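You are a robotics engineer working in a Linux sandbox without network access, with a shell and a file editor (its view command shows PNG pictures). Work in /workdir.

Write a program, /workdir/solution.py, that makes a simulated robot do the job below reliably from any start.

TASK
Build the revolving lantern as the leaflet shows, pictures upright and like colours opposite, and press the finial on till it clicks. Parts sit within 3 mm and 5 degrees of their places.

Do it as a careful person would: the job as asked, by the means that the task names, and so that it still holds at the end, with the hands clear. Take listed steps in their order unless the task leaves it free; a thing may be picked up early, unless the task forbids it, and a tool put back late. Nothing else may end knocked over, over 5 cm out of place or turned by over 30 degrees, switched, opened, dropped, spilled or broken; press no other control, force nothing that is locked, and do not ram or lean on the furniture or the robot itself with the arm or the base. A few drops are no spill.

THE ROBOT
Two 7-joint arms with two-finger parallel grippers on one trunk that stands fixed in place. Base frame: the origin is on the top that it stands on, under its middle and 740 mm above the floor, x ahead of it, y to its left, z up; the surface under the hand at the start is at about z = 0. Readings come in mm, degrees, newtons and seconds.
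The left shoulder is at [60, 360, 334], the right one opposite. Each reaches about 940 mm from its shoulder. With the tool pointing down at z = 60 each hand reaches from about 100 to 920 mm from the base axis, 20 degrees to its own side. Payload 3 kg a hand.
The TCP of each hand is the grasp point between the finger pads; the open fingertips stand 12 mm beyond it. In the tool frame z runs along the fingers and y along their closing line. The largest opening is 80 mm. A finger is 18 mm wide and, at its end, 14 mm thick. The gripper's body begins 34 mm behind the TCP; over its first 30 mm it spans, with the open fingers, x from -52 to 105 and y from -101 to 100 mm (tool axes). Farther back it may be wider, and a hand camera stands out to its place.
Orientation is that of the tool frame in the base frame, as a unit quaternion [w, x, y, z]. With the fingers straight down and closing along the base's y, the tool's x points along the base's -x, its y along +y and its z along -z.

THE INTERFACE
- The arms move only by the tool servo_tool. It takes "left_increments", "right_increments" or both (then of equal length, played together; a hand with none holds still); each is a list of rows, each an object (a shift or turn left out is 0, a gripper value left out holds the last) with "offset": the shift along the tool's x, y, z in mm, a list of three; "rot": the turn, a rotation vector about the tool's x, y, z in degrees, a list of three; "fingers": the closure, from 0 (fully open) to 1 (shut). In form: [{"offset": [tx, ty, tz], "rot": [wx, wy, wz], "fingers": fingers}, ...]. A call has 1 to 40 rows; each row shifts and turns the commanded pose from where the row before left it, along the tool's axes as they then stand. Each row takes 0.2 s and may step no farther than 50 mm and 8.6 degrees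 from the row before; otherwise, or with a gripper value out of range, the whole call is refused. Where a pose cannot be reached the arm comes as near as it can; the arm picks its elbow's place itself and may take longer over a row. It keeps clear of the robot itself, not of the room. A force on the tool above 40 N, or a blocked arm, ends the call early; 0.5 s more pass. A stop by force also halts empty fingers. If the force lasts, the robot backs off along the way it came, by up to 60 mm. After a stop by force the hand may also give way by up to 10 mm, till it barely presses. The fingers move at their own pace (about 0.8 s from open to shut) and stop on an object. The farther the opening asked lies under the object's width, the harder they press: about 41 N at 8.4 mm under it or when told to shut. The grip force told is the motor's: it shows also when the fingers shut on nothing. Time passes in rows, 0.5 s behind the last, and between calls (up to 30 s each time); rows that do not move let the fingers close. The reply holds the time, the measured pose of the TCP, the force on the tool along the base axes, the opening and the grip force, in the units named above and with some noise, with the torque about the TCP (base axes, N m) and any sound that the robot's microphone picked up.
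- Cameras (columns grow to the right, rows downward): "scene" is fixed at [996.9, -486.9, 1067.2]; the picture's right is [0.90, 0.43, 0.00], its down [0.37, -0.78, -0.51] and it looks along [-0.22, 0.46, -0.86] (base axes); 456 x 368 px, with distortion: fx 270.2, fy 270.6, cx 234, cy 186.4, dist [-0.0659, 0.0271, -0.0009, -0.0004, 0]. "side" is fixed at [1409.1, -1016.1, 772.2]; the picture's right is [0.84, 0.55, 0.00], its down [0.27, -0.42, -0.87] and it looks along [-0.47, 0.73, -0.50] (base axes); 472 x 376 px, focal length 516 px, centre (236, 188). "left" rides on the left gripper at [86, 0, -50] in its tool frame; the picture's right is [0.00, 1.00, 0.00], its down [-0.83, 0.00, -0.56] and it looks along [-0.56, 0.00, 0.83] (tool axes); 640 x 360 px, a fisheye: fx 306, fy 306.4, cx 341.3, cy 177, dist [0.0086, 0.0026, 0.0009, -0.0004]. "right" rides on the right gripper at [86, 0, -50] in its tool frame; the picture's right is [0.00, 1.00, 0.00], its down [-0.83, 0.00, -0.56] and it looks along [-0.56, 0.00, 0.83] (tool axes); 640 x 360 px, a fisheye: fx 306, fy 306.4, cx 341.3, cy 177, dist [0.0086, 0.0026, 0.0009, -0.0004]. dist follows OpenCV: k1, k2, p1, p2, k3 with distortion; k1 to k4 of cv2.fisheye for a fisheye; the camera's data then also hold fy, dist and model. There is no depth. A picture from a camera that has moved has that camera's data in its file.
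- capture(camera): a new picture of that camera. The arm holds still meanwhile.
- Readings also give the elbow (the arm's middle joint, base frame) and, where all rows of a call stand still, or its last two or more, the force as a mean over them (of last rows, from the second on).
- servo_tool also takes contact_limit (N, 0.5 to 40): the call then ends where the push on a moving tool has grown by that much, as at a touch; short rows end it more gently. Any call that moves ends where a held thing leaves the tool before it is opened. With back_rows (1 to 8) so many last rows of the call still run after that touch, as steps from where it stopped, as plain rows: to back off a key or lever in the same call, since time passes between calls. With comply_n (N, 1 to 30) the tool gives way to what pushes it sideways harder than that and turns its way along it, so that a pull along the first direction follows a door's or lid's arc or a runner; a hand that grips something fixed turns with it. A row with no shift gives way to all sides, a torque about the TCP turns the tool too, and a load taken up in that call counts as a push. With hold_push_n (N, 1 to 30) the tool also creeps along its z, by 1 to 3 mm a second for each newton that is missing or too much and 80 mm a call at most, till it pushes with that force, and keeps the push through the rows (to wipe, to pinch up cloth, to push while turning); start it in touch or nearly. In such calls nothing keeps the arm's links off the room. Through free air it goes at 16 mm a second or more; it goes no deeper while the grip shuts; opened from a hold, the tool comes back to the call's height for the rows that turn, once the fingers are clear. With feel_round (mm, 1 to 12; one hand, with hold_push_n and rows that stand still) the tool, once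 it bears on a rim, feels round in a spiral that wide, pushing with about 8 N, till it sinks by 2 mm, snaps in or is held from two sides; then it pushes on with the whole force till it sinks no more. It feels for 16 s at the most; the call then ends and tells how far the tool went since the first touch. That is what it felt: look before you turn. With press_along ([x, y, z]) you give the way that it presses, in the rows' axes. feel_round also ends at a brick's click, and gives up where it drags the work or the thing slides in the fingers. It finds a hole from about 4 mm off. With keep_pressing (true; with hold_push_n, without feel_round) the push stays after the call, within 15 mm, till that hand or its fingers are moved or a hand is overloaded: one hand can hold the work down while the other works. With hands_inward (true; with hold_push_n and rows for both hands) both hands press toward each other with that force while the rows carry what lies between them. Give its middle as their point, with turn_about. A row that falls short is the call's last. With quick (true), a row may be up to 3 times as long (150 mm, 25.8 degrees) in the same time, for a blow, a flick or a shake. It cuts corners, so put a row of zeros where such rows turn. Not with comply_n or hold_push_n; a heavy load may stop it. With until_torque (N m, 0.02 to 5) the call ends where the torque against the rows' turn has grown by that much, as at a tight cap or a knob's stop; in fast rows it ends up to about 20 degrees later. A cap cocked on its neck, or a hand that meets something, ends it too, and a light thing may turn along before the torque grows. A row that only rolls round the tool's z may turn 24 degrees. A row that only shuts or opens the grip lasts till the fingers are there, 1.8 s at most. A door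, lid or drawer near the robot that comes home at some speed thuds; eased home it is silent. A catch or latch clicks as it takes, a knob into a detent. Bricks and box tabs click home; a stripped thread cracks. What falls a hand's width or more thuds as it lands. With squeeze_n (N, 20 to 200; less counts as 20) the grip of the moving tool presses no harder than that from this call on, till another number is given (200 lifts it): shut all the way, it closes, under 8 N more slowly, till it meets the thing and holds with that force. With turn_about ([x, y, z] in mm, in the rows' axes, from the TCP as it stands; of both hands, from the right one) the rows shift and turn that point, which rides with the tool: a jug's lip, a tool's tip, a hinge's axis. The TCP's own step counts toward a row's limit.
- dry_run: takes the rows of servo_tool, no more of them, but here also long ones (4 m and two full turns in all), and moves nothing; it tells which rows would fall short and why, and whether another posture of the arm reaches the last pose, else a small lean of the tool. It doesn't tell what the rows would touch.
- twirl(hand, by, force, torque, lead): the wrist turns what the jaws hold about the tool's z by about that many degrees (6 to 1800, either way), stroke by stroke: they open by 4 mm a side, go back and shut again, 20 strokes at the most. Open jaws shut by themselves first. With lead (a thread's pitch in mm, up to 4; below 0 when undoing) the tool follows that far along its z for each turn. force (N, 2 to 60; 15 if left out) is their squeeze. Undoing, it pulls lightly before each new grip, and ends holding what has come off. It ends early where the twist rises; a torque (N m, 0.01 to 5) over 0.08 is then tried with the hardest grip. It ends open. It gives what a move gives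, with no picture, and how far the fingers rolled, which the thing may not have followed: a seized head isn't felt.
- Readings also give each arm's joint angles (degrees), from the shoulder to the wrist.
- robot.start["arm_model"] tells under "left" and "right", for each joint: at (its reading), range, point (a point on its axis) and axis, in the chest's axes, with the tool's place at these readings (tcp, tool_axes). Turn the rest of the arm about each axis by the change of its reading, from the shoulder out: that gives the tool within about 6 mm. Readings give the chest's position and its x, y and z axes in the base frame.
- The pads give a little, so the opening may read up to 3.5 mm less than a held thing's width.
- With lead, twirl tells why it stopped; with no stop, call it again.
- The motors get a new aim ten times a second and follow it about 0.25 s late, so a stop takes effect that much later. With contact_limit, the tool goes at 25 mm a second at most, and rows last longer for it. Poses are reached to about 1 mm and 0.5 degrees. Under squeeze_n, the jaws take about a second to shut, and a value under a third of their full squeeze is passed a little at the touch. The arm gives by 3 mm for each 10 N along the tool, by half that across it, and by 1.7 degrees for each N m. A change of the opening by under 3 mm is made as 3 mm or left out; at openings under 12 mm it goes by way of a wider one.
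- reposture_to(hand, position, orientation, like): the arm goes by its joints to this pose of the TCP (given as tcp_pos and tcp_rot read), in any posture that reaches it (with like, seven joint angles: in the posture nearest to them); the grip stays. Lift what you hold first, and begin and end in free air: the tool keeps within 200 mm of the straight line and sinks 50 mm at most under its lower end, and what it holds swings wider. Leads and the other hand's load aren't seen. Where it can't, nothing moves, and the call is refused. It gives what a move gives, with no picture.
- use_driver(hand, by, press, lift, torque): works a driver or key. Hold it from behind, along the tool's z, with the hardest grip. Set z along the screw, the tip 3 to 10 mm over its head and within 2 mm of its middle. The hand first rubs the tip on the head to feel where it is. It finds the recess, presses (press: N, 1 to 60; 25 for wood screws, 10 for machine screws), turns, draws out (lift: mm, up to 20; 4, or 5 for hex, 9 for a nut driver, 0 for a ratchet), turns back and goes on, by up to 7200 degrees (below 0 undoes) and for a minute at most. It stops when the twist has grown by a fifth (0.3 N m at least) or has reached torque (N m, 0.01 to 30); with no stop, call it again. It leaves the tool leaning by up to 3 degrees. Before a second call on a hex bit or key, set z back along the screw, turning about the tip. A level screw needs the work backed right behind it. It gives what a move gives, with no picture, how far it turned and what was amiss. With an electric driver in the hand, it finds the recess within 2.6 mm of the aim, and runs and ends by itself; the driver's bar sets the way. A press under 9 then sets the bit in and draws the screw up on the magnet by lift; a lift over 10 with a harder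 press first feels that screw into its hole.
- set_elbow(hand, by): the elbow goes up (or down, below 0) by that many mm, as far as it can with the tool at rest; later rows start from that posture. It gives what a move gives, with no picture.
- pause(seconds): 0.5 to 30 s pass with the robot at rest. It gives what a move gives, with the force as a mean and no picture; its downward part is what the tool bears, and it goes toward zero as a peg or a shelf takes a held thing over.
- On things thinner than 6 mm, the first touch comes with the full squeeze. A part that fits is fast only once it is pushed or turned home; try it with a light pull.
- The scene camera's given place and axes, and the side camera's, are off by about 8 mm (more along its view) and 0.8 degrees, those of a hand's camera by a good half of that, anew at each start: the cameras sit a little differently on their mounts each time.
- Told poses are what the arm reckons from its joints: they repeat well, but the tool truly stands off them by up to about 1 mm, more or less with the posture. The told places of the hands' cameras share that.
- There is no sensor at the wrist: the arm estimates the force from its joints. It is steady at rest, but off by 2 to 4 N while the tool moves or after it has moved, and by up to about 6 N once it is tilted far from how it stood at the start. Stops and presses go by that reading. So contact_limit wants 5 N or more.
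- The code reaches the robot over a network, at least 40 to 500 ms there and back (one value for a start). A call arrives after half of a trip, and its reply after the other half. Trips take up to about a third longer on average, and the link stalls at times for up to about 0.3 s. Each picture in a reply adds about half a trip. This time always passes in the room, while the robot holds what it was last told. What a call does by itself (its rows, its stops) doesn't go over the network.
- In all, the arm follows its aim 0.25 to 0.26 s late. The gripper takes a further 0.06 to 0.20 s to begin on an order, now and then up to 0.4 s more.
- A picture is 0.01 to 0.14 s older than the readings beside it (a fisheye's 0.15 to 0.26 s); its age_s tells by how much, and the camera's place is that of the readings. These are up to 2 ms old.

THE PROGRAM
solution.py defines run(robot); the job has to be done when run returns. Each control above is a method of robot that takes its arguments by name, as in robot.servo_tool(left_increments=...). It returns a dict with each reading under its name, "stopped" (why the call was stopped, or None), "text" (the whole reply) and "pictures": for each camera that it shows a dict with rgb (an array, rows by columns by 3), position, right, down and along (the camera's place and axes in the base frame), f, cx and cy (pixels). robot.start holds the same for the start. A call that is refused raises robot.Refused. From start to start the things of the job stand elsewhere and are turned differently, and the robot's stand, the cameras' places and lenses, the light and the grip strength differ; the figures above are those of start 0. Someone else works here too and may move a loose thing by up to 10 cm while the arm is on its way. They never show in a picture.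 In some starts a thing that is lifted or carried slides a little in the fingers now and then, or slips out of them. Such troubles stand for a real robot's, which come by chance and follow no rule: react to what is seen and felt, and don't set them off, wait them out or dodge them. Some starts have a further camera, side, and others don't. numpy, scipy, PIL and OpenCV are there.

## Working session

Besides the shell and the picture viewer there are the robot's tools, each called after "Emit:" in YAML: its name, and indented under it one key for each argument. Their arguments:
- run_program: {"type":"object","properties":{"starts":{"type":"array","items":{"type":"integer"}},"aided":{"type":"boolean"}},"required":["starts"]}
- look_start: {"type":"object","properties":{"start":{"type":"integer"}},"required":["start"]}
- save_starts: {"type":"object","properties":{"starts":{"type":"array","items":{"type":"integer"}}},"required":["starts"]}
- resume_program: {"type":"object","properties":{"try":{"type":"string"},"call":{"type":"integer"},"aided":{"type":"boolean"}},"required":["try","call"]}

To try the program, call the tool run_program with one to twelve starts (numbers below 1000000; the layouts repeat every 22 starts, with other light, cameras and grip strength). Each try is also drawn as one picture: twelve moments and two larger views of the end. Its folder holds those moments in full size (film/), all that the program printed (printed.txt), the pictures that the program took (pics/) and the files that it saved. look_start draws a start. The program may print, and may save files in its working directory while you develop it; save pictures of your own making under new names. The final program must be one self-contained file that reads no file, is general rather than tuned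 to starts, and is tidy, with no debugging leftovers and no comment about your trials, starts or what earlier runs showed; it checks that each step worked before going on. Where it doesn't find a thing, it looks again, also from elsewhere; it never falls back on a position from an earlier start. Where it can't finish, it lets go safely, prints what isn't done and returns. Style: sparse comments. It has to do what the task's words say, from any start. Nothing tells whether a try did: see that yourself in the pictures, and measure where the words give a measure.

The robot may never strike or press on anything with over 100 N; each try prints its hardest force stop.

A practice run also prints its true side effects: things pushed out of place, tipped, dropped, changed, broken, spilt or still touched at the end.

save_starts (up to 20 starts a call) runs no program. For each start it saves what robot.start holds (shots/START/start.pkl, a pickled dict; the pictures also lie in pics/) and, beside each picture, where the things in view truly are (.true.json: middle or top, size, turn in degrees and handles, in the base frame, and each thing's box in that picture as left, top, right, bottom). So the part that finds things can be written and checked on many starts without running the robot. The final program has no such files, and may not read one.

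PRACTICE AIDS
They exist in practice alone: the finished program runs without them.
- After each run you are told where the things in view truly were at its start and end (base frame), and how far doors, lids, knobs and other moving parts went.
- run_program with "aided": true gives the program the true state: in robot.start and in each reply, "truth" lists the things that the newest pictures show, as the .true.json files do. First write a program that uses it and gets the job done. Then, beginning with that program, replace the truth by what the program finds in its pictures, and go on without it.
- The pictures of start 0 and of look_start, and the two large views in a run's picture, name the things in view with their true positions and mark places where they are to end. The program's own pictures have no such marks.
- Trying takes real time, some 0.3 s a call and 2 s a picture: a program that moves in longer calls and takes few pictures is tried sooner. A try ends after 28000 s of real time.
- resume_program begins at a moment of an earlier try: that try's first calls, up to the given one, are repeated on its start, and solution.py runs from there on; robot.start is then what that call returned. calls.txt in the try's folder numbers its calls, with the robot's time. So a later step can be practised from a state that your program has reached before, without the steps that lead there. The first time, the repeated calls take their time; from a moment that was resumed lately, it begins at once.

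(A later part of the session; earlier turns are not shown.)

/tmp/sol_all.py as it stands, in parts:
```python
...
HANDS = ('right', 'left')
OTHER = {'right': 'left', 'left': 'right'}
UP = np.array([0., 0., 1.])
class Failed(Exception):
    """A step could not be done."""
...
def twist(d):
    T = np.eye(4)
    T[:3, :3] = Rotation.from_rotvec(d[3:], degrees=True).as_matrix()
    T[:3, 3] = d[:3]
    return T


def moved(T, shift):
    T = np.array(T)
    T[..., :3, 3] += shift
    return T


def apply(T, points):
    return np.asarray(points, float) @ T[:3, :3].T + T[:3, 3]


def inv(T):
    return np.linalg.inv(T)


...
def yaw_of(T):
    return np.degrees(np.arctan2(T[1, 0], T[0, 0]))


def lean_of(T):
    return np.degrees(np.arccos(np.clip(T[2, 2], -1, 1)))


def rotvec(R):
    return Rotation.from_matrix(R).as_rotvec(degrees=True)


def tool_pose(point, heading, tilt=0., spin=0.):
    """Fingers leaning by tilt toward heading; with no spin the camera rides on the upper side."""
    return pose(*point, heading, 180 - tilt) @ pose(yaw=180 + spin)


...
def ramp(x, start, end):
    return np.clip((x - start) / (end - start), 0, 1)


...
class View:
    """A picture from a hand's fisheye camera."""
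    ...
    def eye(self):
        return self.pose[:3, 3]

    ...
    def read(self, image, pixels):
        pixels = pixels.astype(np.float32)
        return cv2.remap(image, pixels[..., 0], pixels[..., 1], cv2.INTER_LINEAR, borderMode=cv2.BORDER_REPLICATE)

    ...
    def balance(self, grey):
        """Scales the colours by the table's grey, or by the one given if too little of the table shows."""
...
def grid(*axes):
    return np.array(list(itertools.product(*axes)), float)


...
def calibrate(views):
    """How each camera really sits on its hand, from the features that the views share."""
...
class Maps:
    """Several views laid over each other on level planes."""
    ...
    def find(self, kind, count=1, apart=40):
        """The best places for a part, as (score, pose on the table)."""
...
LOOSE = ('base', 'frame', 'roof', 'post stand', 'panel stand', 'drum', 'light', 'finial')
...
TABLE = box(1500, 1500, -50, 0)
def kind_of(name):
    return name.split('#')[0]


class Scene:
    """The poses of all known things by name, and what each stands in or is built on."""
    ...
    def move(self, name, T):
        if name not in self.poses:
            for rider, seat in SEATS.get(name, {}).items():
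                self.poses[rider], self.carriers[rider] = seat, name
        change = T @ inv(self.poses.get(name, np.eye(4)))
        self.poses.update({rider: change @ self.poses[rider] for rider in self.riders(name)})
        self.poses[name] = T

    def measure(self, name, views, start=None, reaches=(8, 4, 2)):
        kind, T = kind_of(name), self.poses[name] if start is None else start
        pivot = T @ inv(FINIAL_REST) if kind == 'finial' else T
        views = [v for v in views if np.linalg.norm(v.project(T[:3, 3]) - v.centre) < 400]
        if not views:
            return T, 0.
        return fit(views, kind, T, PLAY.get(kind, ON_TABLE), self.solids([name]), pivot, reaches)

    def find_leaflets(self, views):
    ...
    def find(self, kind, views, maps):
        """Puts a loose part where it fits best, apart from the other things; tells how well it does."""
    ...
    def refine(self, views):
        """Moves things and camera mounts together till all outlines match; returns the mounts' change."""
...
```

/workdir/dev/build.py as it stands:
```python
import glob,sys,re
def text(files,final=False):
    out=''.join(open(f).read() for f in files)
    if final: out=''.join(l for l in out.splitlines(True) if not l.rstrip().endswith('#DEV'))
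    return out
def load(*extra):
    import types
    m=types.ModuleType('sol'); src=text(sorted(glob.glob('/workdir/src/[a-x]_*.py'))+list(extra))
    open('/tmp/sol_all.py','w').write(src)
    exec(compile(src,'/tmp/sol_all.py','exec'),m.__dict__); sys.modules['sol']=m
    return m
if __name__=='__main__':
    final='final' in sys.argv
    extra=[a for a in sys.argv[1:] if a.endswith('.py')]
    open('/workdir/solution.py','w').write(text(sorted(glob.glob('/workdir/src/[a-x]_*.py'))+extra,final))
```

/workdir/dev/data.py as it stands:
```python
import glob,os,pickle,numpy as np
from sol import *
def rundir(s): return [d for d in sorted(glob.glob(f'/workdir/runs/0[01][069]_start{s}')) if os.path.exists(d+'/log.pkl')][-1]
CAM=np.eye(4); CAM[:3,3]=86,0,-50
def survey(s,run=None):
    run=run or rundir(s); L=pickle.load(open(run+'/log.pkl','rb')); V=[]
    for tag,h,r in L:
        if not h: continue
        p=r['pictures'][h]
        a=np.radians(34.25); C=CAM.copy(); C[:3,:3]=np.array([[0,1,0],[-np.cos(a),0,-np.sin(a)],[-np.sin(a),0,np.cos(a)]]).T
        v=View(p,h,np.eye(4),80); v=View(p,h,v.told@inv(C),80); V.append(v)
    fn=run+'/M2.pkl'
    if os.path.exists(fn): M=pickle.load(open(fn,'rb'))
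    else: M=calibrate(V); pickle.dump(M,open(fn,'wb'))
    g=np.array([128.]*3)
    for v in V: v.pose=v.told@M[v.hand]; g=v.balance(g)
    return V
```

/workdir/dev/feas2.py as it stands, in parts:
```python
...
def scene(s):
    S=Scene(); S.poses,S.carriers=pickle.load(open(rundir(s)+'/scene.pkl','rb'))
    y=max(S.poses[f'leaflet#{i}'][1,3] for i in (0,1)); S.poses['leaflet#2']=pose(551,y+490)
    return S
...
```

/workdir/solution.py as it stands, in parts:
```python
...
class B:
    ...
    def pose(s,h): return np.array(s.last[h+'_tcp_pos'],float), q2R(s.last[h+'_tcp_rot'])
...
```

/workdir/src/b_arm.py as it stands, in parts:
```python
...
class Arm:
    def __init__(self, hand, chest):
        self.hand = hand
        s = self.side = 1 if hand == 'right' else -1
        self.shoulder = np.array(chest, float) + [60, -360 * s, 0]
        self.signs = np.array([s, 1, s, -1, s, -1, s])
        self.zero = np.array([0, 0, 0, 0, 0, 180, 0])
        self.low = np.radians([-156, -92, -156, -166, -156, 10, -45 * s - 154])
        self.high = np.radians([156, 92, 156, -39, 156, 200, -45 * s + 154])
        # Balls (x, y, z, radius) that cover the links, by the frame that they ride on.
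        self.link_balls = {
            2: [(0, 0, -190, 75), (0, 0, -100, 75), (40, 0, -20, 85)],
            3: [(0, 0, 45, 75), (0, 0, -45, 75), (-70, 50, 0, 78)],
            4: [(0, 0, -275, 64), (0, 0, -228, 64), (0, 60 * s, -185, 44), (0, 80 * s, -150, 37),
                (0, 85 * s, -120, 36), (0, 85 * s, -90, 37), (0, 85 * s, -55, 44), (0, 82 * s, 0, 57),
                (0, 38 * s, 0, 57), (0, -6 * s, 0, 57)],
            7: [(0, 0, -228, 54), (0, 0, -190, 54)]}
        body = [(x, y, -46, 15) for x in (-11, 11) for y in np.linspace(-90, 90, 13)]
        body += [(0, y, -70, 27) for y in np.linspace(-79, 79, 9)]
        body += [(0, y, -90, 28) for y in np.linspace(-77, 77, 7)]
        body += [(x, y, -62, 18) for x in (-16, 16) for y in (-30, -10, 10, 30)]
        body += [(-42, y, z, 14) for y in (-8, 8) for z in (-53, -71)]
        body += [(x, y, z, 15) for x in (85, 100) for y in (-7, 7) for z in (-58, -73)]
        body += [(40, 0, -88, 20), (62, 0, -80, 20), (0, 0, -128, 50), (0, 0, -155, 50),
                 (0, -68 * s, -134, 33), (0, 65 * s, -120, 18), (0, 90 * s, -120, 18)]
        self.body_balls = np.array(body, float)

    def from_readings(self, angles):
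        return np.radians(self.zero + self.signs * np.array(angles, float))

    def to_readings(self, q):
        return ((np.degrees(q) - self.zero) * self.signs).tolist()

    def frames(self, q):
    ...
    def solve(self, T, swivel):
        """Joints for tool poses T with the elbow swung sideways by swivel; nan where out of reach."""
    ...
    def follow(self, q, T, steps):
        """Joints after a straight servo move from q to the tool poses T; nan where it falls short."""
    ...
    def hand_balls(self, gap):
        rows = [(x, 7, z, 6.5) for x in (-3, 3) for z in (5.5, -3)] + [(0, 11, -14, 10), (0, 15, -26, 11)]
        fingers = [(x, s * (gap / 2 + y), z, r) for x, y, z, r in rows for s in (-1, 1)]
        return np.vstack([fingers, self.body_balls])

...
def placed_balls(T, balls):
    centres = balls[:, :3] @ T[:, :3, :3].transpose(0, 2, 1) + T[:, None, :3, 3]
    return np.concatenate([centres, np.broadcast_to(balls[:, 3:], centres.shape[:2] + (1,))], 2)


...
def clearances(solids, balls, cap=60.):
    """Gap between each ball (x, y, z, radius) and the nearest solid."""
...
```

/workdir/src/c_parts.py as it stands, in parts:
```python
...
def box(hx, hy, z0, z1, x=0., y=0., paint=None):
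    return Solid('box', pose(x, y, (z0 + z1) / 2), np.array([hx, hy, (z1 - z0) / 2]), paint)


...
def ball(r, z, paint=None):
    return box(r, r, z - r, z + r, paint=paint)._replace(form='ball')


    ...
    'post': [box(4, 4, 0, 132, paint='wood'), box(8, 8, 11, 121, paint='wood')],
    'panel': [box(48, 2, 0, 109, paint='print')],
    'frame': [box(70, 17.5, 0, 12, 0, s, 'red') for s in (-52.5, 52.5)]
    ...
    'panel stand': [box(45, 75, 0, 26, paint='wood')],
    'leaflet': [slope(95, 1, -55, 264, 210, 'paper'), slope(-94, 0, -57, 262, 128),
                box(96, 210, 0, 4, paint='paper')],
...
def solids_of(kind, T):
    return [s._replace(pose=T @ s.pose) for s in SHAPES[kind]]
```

```bash
cd /workdir
cat > src/h_plan.py <<'E'


# ---------------------------------------------------------------- planning

SWIVELS = np.arange(-60, 61, 15.)
FINGER_BALLS = 12


def cover(solids, radius=8.):
    """Balls that fill the given solids."""
    balls = []
    for s in solids:
        r = min(radius, max(s.half.min(), 4))
        inner = np.maximum(s.half - r, 0)
        points = grid(*(np.linspace(-h, h, int(np.ceil(h / 9)) + 1) for h in inner))
        if s.form != 'box':
            points[:, :2] *= np.minimum(1, inner[0] / (np.hypot(*points[:, :2].T) + 1e-9))[:, None]
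        balls.append(np.c_[apply(s.pose, points), np.full(len(points), r)])
    return np.vstack(balls)


def rate(arm, poses, way, gap, solids, now):
    """How well the arm gets from poses + way straight to each of the poses: scores, and the joints to start in.

    A score over 0 leaves the hand and the arm clear of the solids."""
    scores, starts = np.full(len(poses), -99.), np.full((len(poses), 7), np.nan)
    index, swivel = np.repeat(np.arange(len(poses)), len(SWIVELS)), np.tile(SWIVELS, len(poses))
    q = arm.solve(poses[index], swivel)
    reached = np.unique(index[~np.isnan(q[:, 0])])
    if not len(reached):
        return scores, starts
    way = np.broadcast_to(way, (len(poses), 3))
    steps = int(np.linalg.norm(way, axis=1).max() // 25) + 1
    gaps = np.min([clearances(solids, placed_balls(moved(poses[reached], way[reached] * t), arm.hand_balls(gap)))
                   for t in np.linspace(0, 1, steps + 1)], 0)
    room = np.full(len(poses), -99.)
    room[reached] = np.where(gaps[:, :FINGER_BALLS].min(1) > 0, 2 * gaps[:, FINGER_BALLS:].min(1), -99)
    keep = (room[index] > 0) & ~np.isnan(q[:, 0])
    if not keep.any():
        return scores, starts
    index, swivel, q = index[keep], swivel[keep], q[keep]
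    start = arm.follow(q, moved(poses[index], way[index]), steps)
    keep = ~np.isnan(start[:, 0])
    index, swivel, q, start = index[keep], swivel[keep], q[keep], start[keep]
    if not keep.any():
        return scores, starts
    room = np.min([room[index]] + [clearances(solids, arm.balls(x), 30).min(1) for x in (q, start)], 0)
    bend = -np.degrees(np.maximum(q[:, 3], start[:, 3]))
    ease = np.exp(-np.abs(swivel) / 250 - np.abs(start - now).max(1) / 25) * (.4 + .6 * ramp(bend, 35, 60))
    score = np.where(room > 0, (1 - np.exp(-room / 8)) * ease, room)
    for k in np.argsort(score):
        scores[index[k]], starts[index[k]] = score[k], start[k]
    return scores, starts


def route(arm, start, goal, tool_balls, solids, margin=14.):
    """Joint poses that lead from start to goal in straight legs, clear of the solids; None if none do."""
    def room(q):
        return clearances(solids, arm.balls(q, tool_balls), 40).min(1)

    ends = np.array([start, goal])
    end_tcp, end_room = arm.frames(ends)[:, 7, :3, 3], room(ends)

    def clear(a, b):
        q = np.linspace(a, b, int(np.abs(a - b).max() / .04) + 3)
        tcp = arm.frames(q)[:, 7, :3, 3]
        strays = np.linalg.norm(tcp - np.linspace(tcp[0], tcp[-1], len(q)), axis=1).max()
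        if strays > 170 or tcp[:, 2].min() < min(tcp[0, 2], tcp[-1, 2]) - 35:
            return False
        # The margin is less near the two ends, where things may be close.
        near = np.linalg.norm(tcp[:, None] - end_tcp, axis=2) / 8 + end_room - 2
        return bool((room(q) > np.minimum(margin, near.min(1))).all())

    if clear(start, goal):
        return [goal]
    random = np.random.default_rng(0)
    share = random.choice([0, .25, .5, .75, 1], (160, 1))
    vias = start + share * (goal - start)
    raised = moved(arm.frames(vias)[:, 7], random.normal([-10, 0, 0], 25, (160, 3))
                   + np.linspace(20, 300, 160)[:, None] * [-.3, 0, 1])
    vias = arm.follow(vias, raised, 4)
    share, vias = share[~np.isnan(vias[:, 0]), 0], vias[~np.isnan(vias[:, 0])]
    share, vias = share[room(vias) > margin], vias[room(vias) > margin]
    firsts, lasts = [], []
    for t, via in zip(share, vias):
        first, last = t < 1 and clear(start, via), t > 0 and clear(via, goal)
        if first and last:
            return [via, goal]
        for a, b in [(via, b) for b in lasts[-4:] if first] + [(a, via) for a in firsts[-4:] if last]:
            if clear(a, b):
                return [a, b, goal]
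        firsts += [via] * bool(first)
        lasts += [via] * bool(last)
    return None
E
cat > src/i_body.py <<'E'


# ---------------------------------------------------------------- moving and looking

Load = namedtuple('Load', 'name in_hand')
# Tool poses (point, heading, tilt, spin) from which the right hand looks the table over; the left mirrors them.
SURVEY = (((700, -200, 390), 0, 0, -100), ((600, -330, 400), 0, -15, 180), ((720, -480, 380), 0, 0, 90),
          ((720, -160, 380), 10, 5, 100), ((790, -110, 340), 15, 25, 15), ((790, -430, 340), 0, 25, 0))
PARKING = ((520, -470, 440), 0, 0, 90)


class Body:
    """The robot with what it knows of its surroundings."""

    def __init__(self, robot):
        self.robot, self.state = robot, robot.start
        self.arms = {hand: Arm(hand, self.state['chest position']) for hand in HANDS}
        self.scene = Scene()
        self.loads = dict.fromkeys(HANDS)
        self.mounts = {hand: np.eye(4) for hand in HANDS}
        self.greys = {hand: np.full(3, 128.) for hand in HANDS}

    def call(self, control, **arguments):
        self.state = getattr(self.robot, control)(**arguments)
        return self.state['stopped']

    def tool(self, hand):
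        T = moved(np.eye(4), self.state[hand + '_tcp_pos'])
        T[:3, :3] = Rotation.from_quat(np.roll(self.state[hand + '_tcp_rot'], -1)).as_matrix()
        return T

    def joints(self, hand):
        return self.arms[hand].from_readings(self.state[hand + '_joint angles'])

    def gap(self, hand):
        return self.state[hand + '_finger_gap']

    def force(self, hand):
        return np.array(self.state[hand + '_ft_force'], float)

    def held(self, hand):
        return self.tool(hand) @ self.loads[hand].in_hand

    def obstacles(self, but=(), scene=None):
        return (scene or self.scene).solids(but) + [TABLE, box(200, 900, 0, 130, 245)]

    def glide(self, hand, T, speed=150., gap=None, **options):
        """Moves the tool straight to T; tells why it stopped, if it did."""
        change = inv(self.tool(hand)) @ T
        shift, turn = change[:3, 3], rotvec(change[:3, :3])
        n = int(max(np.linalg.norm(shift) / (.2 * speed), np.linalg.norm(turn) / 6)) + 1
        rows = [{'offset': (shift @ twist(np.r_[0, 0, 0, turn * i / n])[:3, :3] / n).tolist(),
                 'rot': (turn / n).tolist()} for i in range(n)]
        if gap is not None:
            rows[0]['fingers'] = 1 - gap / 80
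        for i in range(0, n, 40):
            if self.call('servo_tool', **{hand + '_increments': rows[i:i + 40]}, **options):
                return self.state['stopped']
        return None

    def nudge(self, hand, shift, speed=150., **options):
        return self.glide(hand, moved(self.tool(hand), shift), speed, **options)

    def fingers(self, hand, gap, **options):
        self.call('servo_tool', **{hand + '_increments': [{'fingers': 1 - gap / 80}]}, **options)

    def travel(self, hand, goal):
        """Takes the arm to the joint pose by a clear way."""
        arm, load = self.arms[hand], self.loads[hand]
        balls = arm.hand_balls(self.gap(hand))
        if load:
            balls = np.vstack([balls, cover(solids_of(kind_of(load.name), load.in_hand))])
        other = OTHER[hand]
        other_balls = self.arms[other].balls(self.joints(other), [(0, -55, -50, 75), (0, 55, -50, 75), (50, 0, -60, 75)])
        solids = self.obstacles() + [ball(b[3], 0)._replace(pose=pose(*b[:3])) for b in other_balls[0]]
        legs = route(arm, self.joints(hand), goal, balls, solids) or route(arm, self.joints(hand), goal, balls, solids, 4)
        if legs is None:
            raise Failed(f'the {hand} arm finds no clear way')
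        for q in legs:
            T = arm.frames(q)[0, 7]
            stopped = self.call('reposture_to', hand=hand, position=T[:3, 3].tolist(), like=arm.to_readings(q),
                                orientation=np.roll(Rotation.from_matrix(T[:3, :3]).as_quat(), 1).tolist())
            if stopped:
                raise Failed(f'the {hand} arm was stopped on its way: {stopped}')

    def posture(self, hand, point, heading, tilt, spin):
        s = self.arms[hand].side
        T = tool_pose(np.multiply(point, [1, s, 1]), heading * s, tilt, spin * s)
        return self.arms[hand].solve(T[None], np.zeros(1))[0]

    def park(self, hand):
        q = self.posture(hand, *PARKING)
        if np.abs(q - self.joints(hand)).max() > .1:
            self.travel(hand, q)

    def look(self, hand):
        self.call('pause', seconds=.5)
        view = View(self.robot.capture(camera=hand)['pictures'][hand], hand, self.tool(hand), self.gap(hand))
        view.pose = view.told @ self.mounts[hand]
        self.greys[hand] = view.balance(self.greys[hand])
        return view

    def survey(self):
        views = []
        for hand in HANDS:
            self.park(OTHER[hand])
            for viewpoint in SURVEY:
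                self.travel(hand, self.posture(hand, *viewpoint))
                views.append(self.look(hand))
        return views

    def get_bearings(self):
        """Rises clear of the table, looks it over, sets the cameras' mounts right and finds all parts."""
        for hand in HANDS:
            self.nudge(hand, UP * max(0, 420 - self.tool(hand)[2, 3]), 220, gap=80)
        self.scene.poses['unknown'] = pose()
        self.park('right')
        views = self.survey()
        del self.scene.poses['unknown']
        self.mounts = calibrate(views)
        for v in views:
            v.pose = v.told @ self.mounts[v.hand]
        self.scene.find_leaflets(views)
        for kind in LOOSE:
            if kind in ('base', 'finial'):
                maps = Maps(views, self.scene.solids(), y_range=(-680, 640))
            if self.scene.find(kind, views, maps) < .25:
                raise Failed(f'the {kind} is nowhere to be seen')
        change = self.scene.refine(views)
        self.mounts = {hand: self.mounts[hand] @ change[hand] for hand in HANDS}
        for name in [n for n in self.scene.poses if kind_of(n) != 'leaflet']:
            self.scene.move(name, self.scene.measure(name, views, reaches=(5, 2))[0])
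        return views
E
python - <<'E'
s=open('/workdir/src/c_parts.py').read()
s=s.replace("    'leaflet': [","    'unknown': [box(260, 1200, 0, 270, 700)],\n    'leaflet': [")
s=s.replace("'panel': [box(48, 2, 0, 109, paint='print')]","'panel': [box(48, 2, 0, 109, paint='print'), box(48, 2, 108.9, 109.05, paint='red')]")
open('/workdir/src/c_parts.py','w').write(s)
s=open('/workdir/src/b_arm.py').read()
s=s.replace("156, 92, 156, -39,","156, 92, 156, -35,")
open('/workdir/src/b_arm.py','w').write(s)
E
cat > dev/hooks.py <<'E'


import pickle, time, traceback, base64, zlib
np.set_printoptions(precision=2, suppress=True, linewidth=200)
VIEWS, FITS, NCALL = [], [], [0]
def log(*a): print(*a, file=open('log.txt', 'a'))
def v6(T): return np.r_[T[:3, 3], rotvec(T[:3, :3])]
_call = Body.call
def call(self, control, **kw):
    r = _call(self, control, **kw); NCALL[0] += 1
    h = kw.get('hand') or ('left' if 'left_increments' in kw else 'right' if 'right_increments' in kw else getattr(self, 'lasthand', 'right'))
    self.lasthand = h
    o = {k: v for k, v in kw.items() if k not in ('hand', 'position', 'orientation', 'like', 'left_increments', 'right_increments', 'seconds')}
    snd = self.state.get('sound') or self.state.get('sounds') or ''
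    log(f"  [{NCALL[0]} {self.state['time_s']}] {control[:5]} {h[0]} {o or ''} p{self.tool(h)[:3,3]} F{self.force(h)} M{np.array(self.state[h+'_moment'])} g{self.gap(h)} {r or ''} {snd}")
    print(NCALL[0], self.state['text'], file=open('text.txt', 'a'))
    return r
Body.call = call
_look = Body.look
def look(self, hand):
    v = _look(self, hand); NCALL[0] += 1; v.index = len(VIEWS); VIEWS.append(v); log(f'  view {v.index} {hand}'); return v
Body.look = look
_fit = fit
def fit(views, kind, T, spread, others, pivot=None, *a, **k):
    X, share = _fit(views, kind, T, spread, others, pivot, *a, **k)
    if len(views) < 4:
        P = T if pivot is None else pivot
        FITS.append(([v.index for v in views], kind, T, X, share, others, spread, pivot))
        log(f'  fit {len(FITS)-1} {kind} v{[v.index for v in views]} share {share:.2f} d{v6(inv(P) @ X @ inv(T) @ P)} at {X[:3,3]} yaw {yaw_of(X):.1f} lean {lean_of(X):.1f}')
    return X, share
def checkpoint(self, tag):
    d = {k: v for k, v in self.__dict__.items() if k not in ('robot', 'state', 'arms', 'scene')}
    d['loads'] = {h: l and tuple(l) for h, l in self.loads.items()}
    pickle.dump((d, self.scene.__dict__, NCALL[0]), open(f'cp_{tag}.pkl', 'wb')); log(f'== {tag} call {NCALL[0]} t {self.state["time_s"]}')
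def restore(self, blob):
    d, sc, NCALL[0] = pickle.loads(zlib.decompress(base64.b64decode(blob)))
    self.__dict__.update(d); self.scene.__dict__.update(sc); self.loads = {h: l and Load(*l) for h, l in d['loads'].items()}
def dump():
    vs = [dict({k: x for k, x in v.__dict__.items() if k not in ('maps', 'image', 'fingers')}, fingers=[tuple(s) for s in v.fingers], grey=np.median((v.rgb / (v.image + 1e-6)).reshape(-1, 3)[::7], 0)) for v in VIEWS]
    fs = [f[:5] + ([tuple(s) for s in f[5]],) + f[6:] for f in FITS]
    pickle.dump((vs, fs), open('fits.pkl', 'wb'))
E
cat > dev/x1.py <<'E'


def run(robot):
    b = Body(robot)
    try:
        b.get_bearings(); checkpoint(b, 'survey')
        for n, T in b.scene.poses.items(): log(n, T[:3, 3], round(yaw_of(T), 1), round(lean_of(T), 1))
        log({k: v for k, v in b.state.items() if k != 'text'})
        h = 'left'
        q = b.posture(h, (720, -100, 330), 0, 0, 90); b.travel(h, q); T = b.arms[h].frames(q)[0, 7]
        log('err', v6(inv(T) @ b.tool(h)))
        for i in range(3):
            b.call('pause', seconds=.5); log('err', v6(inv(T) @ b.tool(h)))
        for d in ([.3,0,0],[.3,0,0],[.3,0,0],[-.5,0,0],[-.5,0,0],[0,.5,0],[0,-.5,0],[0,2,0],[0,-2,0],[0,0,-30],[0,0,30],[0,0,0],[0,0,0]):
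            T0 = b.tool(h); b.nudge(h, np.array(d)); T1 = b.tool(h); b.call('pause', seconds=.5)
            log('nudge', d, (T1 - T0)[:3, 3], (b.tool(h) - T0)[:3, 3], rotvec((b.tool(h) @ inv(T0))[:3, :3]))
        T0 = b.tool(h); b.nudge(h, np.array([0, 0, -30]), 20, contact_limit=6); log('guarded', (b.tool(h) - T0)[:3, 3])
        for g in (40, 20, 10, 0, 8, 80):
            b.fingers(h, g); b.look(h)
    except Exception:
        log(traceback.format_exc()); print('EXC')
    dump()
E
python dev/build.py dev/hooks.py dev/x1.py
```

```text
(no output)
```

Emit:
run_program:
  starts: [12]

```text
start 12: the program ran to its end; ended at 149 s after 90 calls; force stops 0; side effects: none; picture: runs/011_start12/film.png
truly, at the start (base frame, mm): lantern base middle [629.0, -18.0, 11.0], turned -173.0 degrees; lantern light middle [839.0, 212.0, 9.0], turned -17.0 degrees; spindle middle [748.0, 125.0, 47.0], turned 95.0 degrees; paper drum middle [802.0, 28.0, 36.0], turned -88.0 degrees; grooved post middle [744.0, 164.0, 73.0], turned 95.0 degrees; grooved post middle [741.0, 204.0, 73.0], turned 95.0 degrees; grooved post middle [737.0, 244.0, 73.0], turned 95.0 degrees; grooved post middle [733.0, 284.0, 73.0], turned 95.0 degrees; yellow lantern panel middle [825.0, 415.0, 63.0], turned 77.0 degrees; pink lantern panel middle [793.0, 423.0, 63.0], turned 77.0 degrees; yellow lantern panel middle [756.0, 432.0, 63.0], turned 77.0 degrees; pink lantern panel middle [719.0, 441.0, 63.0], turned 77.0 degrees; top frame middle [807.0, -346.0, 18.0], turned -172.0 degrees; lantern roof middle [770.0, -184.0, 31.0], turned 89.0 degrees; finial middle [876.0, 89.0, 9.0], turned 126.0 degrees; beater middle [405.0, -194.0, 63.0], turned -90.0 degrees
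truly, at the end (base frame, mm): lantern base middle [629.0, -18.0, 11.0], turned -173.0 degrees; lantern light middle [839.0, 212.0, 9.0], turned -17.0 degrees; spindle middle [748.0, 125.0, 47.0], turned 95.0 degrees; paper drum middle [802.0, 28.0, 36.0], turned -88.0 degrees; grooved post middle [744.0, 164.0, 73.0], turned 95.0 degrees; grooved post middle [741.0, 204.0, 73.0], turned 95.0 degrees; grooved post middle [737.0, 244.0, 73.0], turned 95.0 degrees; grooved post middle [733.0, 284.0, 73.0], turned 95.0 degrees; yellow lantern panel middle [825.0, 415.0, 63.0], turned 77.0 degrees; pink lantern panel middle [793.0, 423.0, 63.0], turned 77.0 degrees; yellow lantern panel middle [756.0, 432.0, 63.0], turned 77.0 degrees; pink lantern panel middle [719.0, 441.0, 63.0], turned 77.0 degrees; top frame middle [807.0, -346.0, 18.0], turned -172.0 degrees; lantern roof middle [770.0, -184.0, 31.0], turned 89.0 degrees; finial middle [876.0, 89.0, 9.0], turned 126.0 degrees; post stand middle [741.0, 204.0, 9.0], turned 95.0 degrees
```

```bash
cd /workdir; ls; ls runs | tail -5; cat runs/011_start12/log.txt | head -150
```

```text
dev
pics
runs
shots
solution.py
src
start0
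view
010_start17
010_start18
010_start20
010_start21
011_start12
  [1 1.5] servo r  p[ 600.4 -163.   420.2] F[-1.1  0.6 -0.7] M[-0.15 -0.08  0.  ] g80.1  
  [2 3.0] servo l  p[346.  666.6 420.8] F[-0.8  0.9  1.9] M[-0.25  0.04 -0.04] g80.1  
  [3 6.8] repos r  p[ 520.3 -470.1  440.4] F[0.  0.8 0.8] M[-0.09  0.28 -0.23] g80.1  
  [4 9.2] repos l  p[519.7 469.4 439.5] F[-1.4  0.2  1.6] M[-0.16 -0.12 -0.07] g80.1  
  [5 14.7] repos r  p[ 700.  -199.8  389.7] F[-0.5  0.2  0.2] M[-0.06 -0.06 -0.1 ] g80.1  
  [6 15.9] pause r  p[ 700.  -199.9  389.8] F[-0.4  0.2  0.3] M[-0.07 -0.05 -0.09] g80.1  
  view 0 right
  [8 19.3] repos r  p[ 599.5 -330.6  400.5] F[-0.2  0.3 -0.6] M[-0.02 -0.03 -0.01] g80.1  
  [9 20.5] pause r  p[ 599.7 -330.4  400.4] F[-0.1  0.4 -0.8] M[-0.03 -0.02 -0.02] g80.1  
  view 1 right
  [11 24.1] repos r  p[ 720.  -480.3  379.7] F[-0.2  1.2 -0.2] M[-0.23 -0.01 -0.2 ] g80.1  
  [12 25.4] pause r  p[ 720.1 -480.3  379.8] F[-0.5  1.6 -0.3] M[-0.26 -0.08 -0.24] g80.1  
  view 2 right
  [14 28.1] repos r  p[ 720.3 -161.5  380.1] F[ 0.8  0.6 -0.1] M[-0.18  0.02  0.01] g80.1  
  [15 29.3] pause r  p[ 720.4 -161.6  380. ] F[0.7 0.7 0.2] M[-0.19 -0.01  0.03] g80.1  
  view 3 right
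  [17 33.3] repos r  p[ 789.9 -109.9  339.6] F[-0.1 -0.6  0.2] M[-0.1   0.06 -0.11] g80.1  
  [18 34.6] pause r  p[ 790.  -110.2  339.7] F[-0.1 -0.2  0.4] M[-0.14  0.05 -0.14] g80.1  
  view 4 right
  [20 37.3] repos r  p[ 790.6 -429.7  338.9] F[-0.7  0.4 -1.2] M[-0.06  0.07 -0.03] g80.1  
  [21 38.5] pause r  p[ 790.6 -429.7  339.2] F[-0.7  0.4 -1.2] M[-0.07  0.08 -0.04] g80.1  
  view 5 right
  [23 42.4] repos r  p[ 520.3 -470.2  439.5] F[-0.3  0.  -0.9] M[-0.01  0.2  -0.01] g80.1  
  [24 48.0] repos l  p[699.7 199.9 389.9] F[-1.1  0.5  1. ] M[-0.09 -0.09 -0.06] g80.1  
  [25 49.2] pause l  p[699.7 200.2 389.8] F[-1.2  0.4  0.9] M[-0.09 -0.1  -0.05] g80.1  
  view 6 left
  [27 52.6] repos l  p[599.8 329.7 400.6] F[-1.4 -1.5  0.4] M[ 0.12 -0.11 -0.05] g80.1  
  [28 53.8] pause l  p[600.  329.6 400.4] F[-1.3 -1.5  0.2] M[ 0.12 -0.1  -0.05] g80.1  
  view 7 left
  [30 57.4] repos l  p[720.3 480.1 380.1] F[-1.  -0.7  0.8] M[-0.09 -0.13  0.05] g80.1  
  [31 58.6] pause l  p[720.2 480.  380.1] F[-1.  -0.7  0.8] M[-0.09 -0.13  0.05] g80.1  
  view 8 left
  [33 61.4] repos l  p[720.1 161.3 379.5] F[-2.4  0.1 -0.2] M[-0.08 -0.2   0.07] g80.1  
  [34 62.6] pause l  p[720.1 161.3 379.6] F[-2.4  0.1 -0.2] M[-0.08 -0.21  0.07] g80.1  
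  view 9 left
  [36 65.9] repos l  p[790.1 110.9 339.2] F[-1.1  0.   2.3] M[ 0.11 -0.11  0.12] g80.1  
  [37 67.1] pause l  p[790.4 110.9 339.5] F[-0.8  0.3  2.3] M[ 0.04 -0.09  0.12] g80.1  
  view 10 left
  [39 69.0] repos l  p[789.8 432.  339.6] F[-0.1 -0.3  0.4] M[ 0.12 -0.16  0.06] g80.1  
  [40 70.2] pause l  p[790.4 431.4 339.7] F[-0.1  0.1  0.4] M[ 0.05 -0.14  0.1 ] g80.1  
  view 11 left
== survey call 41 t 70.2
leaflet#0 [ 557.39 -367.99    0.  ] 1.8 0.0
leaflet#1 [558.75 379.16   0.  ] -179.9 0.0
base [629.71 -18.46  -0.  ] 7.1 0.0
frame [ 807.79 -347.26   12.25] 8.4 0.1
roof [ 771.08 -185.12    0.  ] -1.2 0.0
spindle [748.71 123.89   6.  ] 95.4 0.4
post#0 [744.92 163.69   7.  ] 95.4 0.1
post#1 [741.14 203.48   7.  ] 95.4 0.2
post#2 [737.38 243.3    7.  ] 95.3 0.3
post#3 [733.63 283.18   7.  ] 95.2 0.3
post stand [741.17 203.52  -0.  ] 95.4 0.0
panel#0 [825.59 415.86   8.  ] 76.9 1.1
panel#1 [790.11 423.46   8.  ] 76.9 2.5
panel#2 [754.46 431.38   8.  ] 76.5 1.7
panel#3 [719.35 438.92   8.  ] 76.7 0.9
panel stand [772.34 427.39  -0.  ] 76.7 0.0
drum [802.08  27.68   0.  ] 0.0 0.0
light [839.78 211.82  -0.  ] -0.0 0.0
finial [886.27  75.05  13.59] -55.5 109.0
{'stopped': None, 'time_s': 70.2, 'left_tcp_pos': [790.4, 431.4, 339.7], 'left_tcp_rot': [0.001, 0.976, -0.001, 0.217], 'left_ft_force': [-0.1, 0.1, 0.4], 'left_mean force': [-0.12, 0.13, 0.4], 'left_moment': [0.05, -0.14, 0.1], 'left_finger_gap': 80.1, 'left_gripper_force': 0.0, 'left_joint angles': [-8.0, 20.9, 2.3, 97.5, 3.0, 36.7, -188.2], 'left_elbow': [248.0, 383.0, 599.9], 'right_tcp_pos': [520.3, -470.0, 439.7], 'right_tcp_rot': [-0.002, 0.708, -0.707, 0.001], 'right_ft_force': [0.1, 1.1, -0.7], 'right_mean force': [0.07, 1.06, -0.84], 'right_moment': [-0.07, 0.15, -0.11], 'right_finger_gap': 80.1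, 'right_gripper_force': 0.1, 'right_joint angles': [-13.7, -16.0, 0.2, 120.1, 0.2, 75.7, -103.7], 'right_elbow': [53.0, -358.1, 661.0], 'chest position': [0.0, 0.1, 334.0], 'chest axes': [[1.0, 0.0, 0.0], [0.0, 1.0, 0.0], [0.0, 0.0, 1.0]], 'pictures': {}}
  [42 98.7] repos l  p[719.9  99.7 330. ] F[-1.4 -0.8  1.9] M[ 0.02 -0.1   0.02] g80.1  
err [-0.3  -0.1  -0.   -0.   -0.32  0.  ]
  [43 99.9] pause l  p[720.   99.9 329.9] F[-1.4 -0.8  1.8] M[ 0.01 -0.1   0.01] g80.1  
err [-0.1  -0.    0.1  -0.   -0.32  0.  ]
  [44 101.1] pause l  p[720.   99.9 329.9] F[-1.4 -0.8  1.8] M[ 0.01 -0.09  0.01] g80.1  
err [-0.1  -0.    0.1  -0.   -0.32  0.  ]
  [45 102.3] pause l  p[720.   99.9 329.9] F[-1.4 -0.8  1.8] M[ 0.02 -0.09  0.01] g80.1  
err [-0.1  -0.    0.1  -0.   -0.32  0.  ]
  [46 103.2] servo l  p[720.   99.9 329.9] F[-1.4 -0.8  1.8] M[ 0.01 -0.1   0.01] g80.1  
  [47 104.4] pause l  p[720.   99.9 329.9] F[-1.4 -0.7  1.8] M[ 0.   -0.09  0.02] g80.1  
nudge [0.3, 0, 0] [0. 0. 0.] [0. 0. 0.] [0. 0. 0.]
  [48 105.3] servo l  p[720.   99.9 329.9] F[-1.3 -0.8  1.8] M[ 0.01 -0.08  0.01] g80.1  
  [49 106.5] pause l  p[720.   99.9 329.9] F[-1.4 -0.8  1.8] M[ 0.01 -0.09  0.02] g80.1  
nudge [0.3, 0, 0] [0. 0. 0.] [0. 0. 0.] [0. 0. 0.]
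  [50 107.4] servo l  p[720.6 100.4 330.3] F[-2.1 -0.8  1.2] M[-0.12 -0.2  -0.04] g80.1  
  [51 108.6] pause l  p[720.6 100.2 330.5] F[-2.2 -0.7  1.2] M[-0.12 -0.21 -0.04] g80.1  
nudge [0.3, 0, 0] [0.6 0.5 0.4] [0.6 0.3 0.6] [0. 0. 0.]
  [52 109.5] servo l  p[720.6 100.2 330.4] F[-2.2 -0.8  1.2] M[-0.11 -0.21 -0.03] g80.1  
  [53 110.8] pause l  p[720.6 100.2 330.4] F[-2.2 -0.7  1.3] M[-0.11 -0.21 -0.03] g80.1  
nudge [-0.5, 0, 0] [ 0.   0.  -0.1] [ 0.   0.  -0.1] [0. 0. 0.]
  [54 111.7] servo l  p[720.6 100.2 330.4] F[-2.1 -0.7  1.2] M[-0.12 -0.21 -0.04] g80.1  
  [55 112.9] pause l  p[720.6 100.2 330.4] F[-2.1 -0.7  1.2] M[-0.13 -0.2  -0.04] g80.1  
nudge [-0.5, 0, 0] [0. 0. 0.] [0. 0. 0.] [0. 0. 0.]
  [56 113.8] servo l  p[719.9 100.8 330.3] F[-1.7 -0.7  1.1] M[-0.07 -0.14  0.07] g80.1  
  [57 115.0] pause l  p[719.9 100.7 330.3] F[-1.7 -0.6  1. ] M[-0.07 -0.14  0.07] g80.1  
nudge [0, 0.5, 0] [-0.7  0.6 -0.1] [-0.7  0.5 -0.1] [0. 0. 0.]
  [58 116.1] servo l  p[720.1  99.9 330.7] F[-1.5 -0.7  1.8] M[ 0.02 -0.01  0.05] g80.1  
  [59 117.3] pause l  p[720.1 100.2 330.8] F[-1.7 -1.   1.8] M[ 0.01 -0.06  0.03] g80.1  
nudge [0, -0.5, 0] [ 0.2 -0.8  0.4] [ 0.2 -0.5  0.5] [0. 0. 0.]
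  [60 118.2] servo l  p[720.4 101.9 330.6] F[-1.8 -0.9  2.5] M[ 0.08 -0.16  0.15] g80.1  
  [61 119.4] pause l  p[720.4 101.8 330.6] F[-1.7 -0.9  2.4] M[ 0.08 -0.16  0.15] g80.1  
nudge [0, 2, 0] [ 0.3  1.7 -0.2] [ 0.3  1.6 -0.2] [0. 0. 0.]
  [62 120.3] servo l  p[720.  100.  330.7] F[-1.1 -0.6  1.4] M[ 0.06 -0.04  0.06] g80.1  
  [63 121.5] pause l  p[720.  100.2 330.7] F[-1.1 -0.7  1.4] M[ 0.08 -0.04  0.06] g80.1  
nudge [0, -2, 0] [-0.4 -1.8  0.1] [-0.4 -1.6  0.1] [0. 0. 0.]
  [64 122.6] servo l  p[720.3 100.2 300.1] F[-0.6  0.   2.4] M[ 0.06 -0.1   0.07] g80.1  
  [65 123.8] pause l  p[720.2 100.2 300.3] F[-0.6 -0.1  2.3] M[ 0.06 -0.1   0.07] g80.1  
nudge [0, 0, -30] [  0.3   0.  -30.6] [  0.2   0.  -30.4] [0. 0. 0.]
  [66 124.7] servo l  p[720.4 100.5 331. ] F[-0.9  1.6  1.5] M[-0.08 -0.03 -0.07] g80.1  
  [67 125.9] pause l  p[720.2 100.2 330.7] F[-1.1  0.9  1.8] M[-0.07 -0.05  0.05] g80.1  
nudge [0, 0, 30] [ 0.2  0.3 30.7] [ 0.   0.  30.4] [0.32 0.   0.  ]
  [68 126.8] servo l  p[720.2 100.1 330.8] F[-1.1  0.9  1.8] M[-0.06 -0.05  0.04] g80.1  
  [69 128.0] pause l  p[720.2 100.1 330.8] F[-1.1  0.9  1.7] M[-0.06 -0.05  0.04] g80.1  
nudge [0, 0, 0] [ 0.  -0.1  0.1] [ 0.  -0.1  0.1] [0. 0. 0.]
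  [70 128.9] servo l  p[720.2 100.2 330.8] F[-1.1  0.9  1.8] M[-0.06 -0.04  0.05] g80.1  
  [71 130.1] pause l  p[720.2 100.1 330.8] F[-1.2  0.9  1.7] M[-0.06 -0.05  0.05] g80.1  
nudge [0, 0, 0] [0.  0.1 0. ] [0. 0. 0.] [0. 0. 0.]
  [72 132.4] servo l {'contact_limit': 6} p[720.1 100.  299.9] F[-1.7 -0.7  1.2] M[ 0.04 -0.26  0.1 ] g80.1  
guarded [ -0.1  -0.1 -30.9]
  [73 133.7] servo l  p[720.1 100.  299.8] F[-1.7 -0.7  1.2] M[ 0.05 -0.25  0.11] g39.9  
  [74 134.9] pause l  p[720.1 100.  299.9] F[-1.7 -0.7  1.2] M[ 0.04 -0.26  0.1 ] g39.9  
  view 12 left
  [76 136.5] servo l  p[720.1 100.  299.8] F[-1.7 -0.7  1.2] M[ 0.05 -0.26  0.1 ] g20.1  
  [77 137.7] pause l  p[720.1 100.  299.8] F[-1.7 -0.7  1.2] M[ 0.05 -0.26  0.1 ] g20.1  
  view 13 left
  [79 139.2] servo l  p[720.1 100.  299.8] F[-1.7 -0.7  1.3] M[ 0.04 -0.25  0.1 ] g9.9  
  [80 140.3] pause l  p[720.1 100.  299.8] F[-1.7 -0.7  1.3] M[ 0.05 -0.26  0.1 ] g9.9  
  view 14 left
  [82 141.8] servo l  p[720.1 100.  299.7] F[-1.7 -0.7  1.2] M[ 0.05 -0.26  0.1 ] g0.0  
  [83 143.0] pause l  p[720.1 100.  299.8] F[-1.7 -0.7  1.2] M[ 0.06 -0.26  0.1 ] g0.0  
  view 15 left
  [85 144.4] servo l  p[720.1 100.  299.7] F[-1.6 -0.7  1.3] M[ 0.05 -0.25  0.09] g8.1  
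  [86 145.6] pause l  p[720.1 100.  299.7] F[-1.7 -0.7  1.2] M[ 0.04 -0.26  0.1 ] g8.1  
  view 16 left
  [88 147.4] servo l  p[720.1 100.  299.6] F[-1.8 -0.7  1.3] M[ 0.05 -0.26  0.1 ] g79.8  
  [89 148.6] pause l  p[720.1 100.  299.6] F[-1.6 -0.7  1.3] M[ 0.05 -0.25  0.09] g79.8  
  view 17 left
```

```bash
cd /workdir; wc src/*.py dev/*.py
```

```text
   71   198  1617 src/a_geom.py
  158  1251  8232 src/b_arm.py
   50   345  2334 src/c_parts.py
  149   840  7010 src/d_view.py
   88   609  5025 src/e_find.py
  118   873  6256 src/f_fit.py
  100   644  5148 src/g_scene.py
   94   559  4380 src/h_plan.py
  133   640  6047 src/i_body.py
   15    45   693 dev/build.py
   17    58   813 dev/data.py
   12    50   658 dev/det.py
   13    48   747 dev/det2.py
   25    90  1314 dev/det3.py
   18    75   974 dev/draw.py
   58   213  3157 dev/feas.py
   35   123  2128 dev/feas2.py
   24    93  1388 dev/feas3.py
   41   334  2585 dev/hooks.py
   39    88  2041 dev/kin.py
   44   126  2283 dev/lib0.py
    9    16   450 dev/m1.py
    9    12   595 dev/m2.py
   21    46  1055 dev/m3.py
    8    18   322 dev/m4.py
   17    33   710 dev/m5.py
   35   101  1816 dev/meas.py
   17    42   843 dev/montage.py
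   14    35   613 dev/show.py
   19    85   958 dev/tab.py
    4    25   171 dev/tab2.py
   71   196  4098 dev/vis.py
   25    89  1373 dev/world0.py
   22   123  1156 dev/x1.py
 1573  8123 78990 total
```

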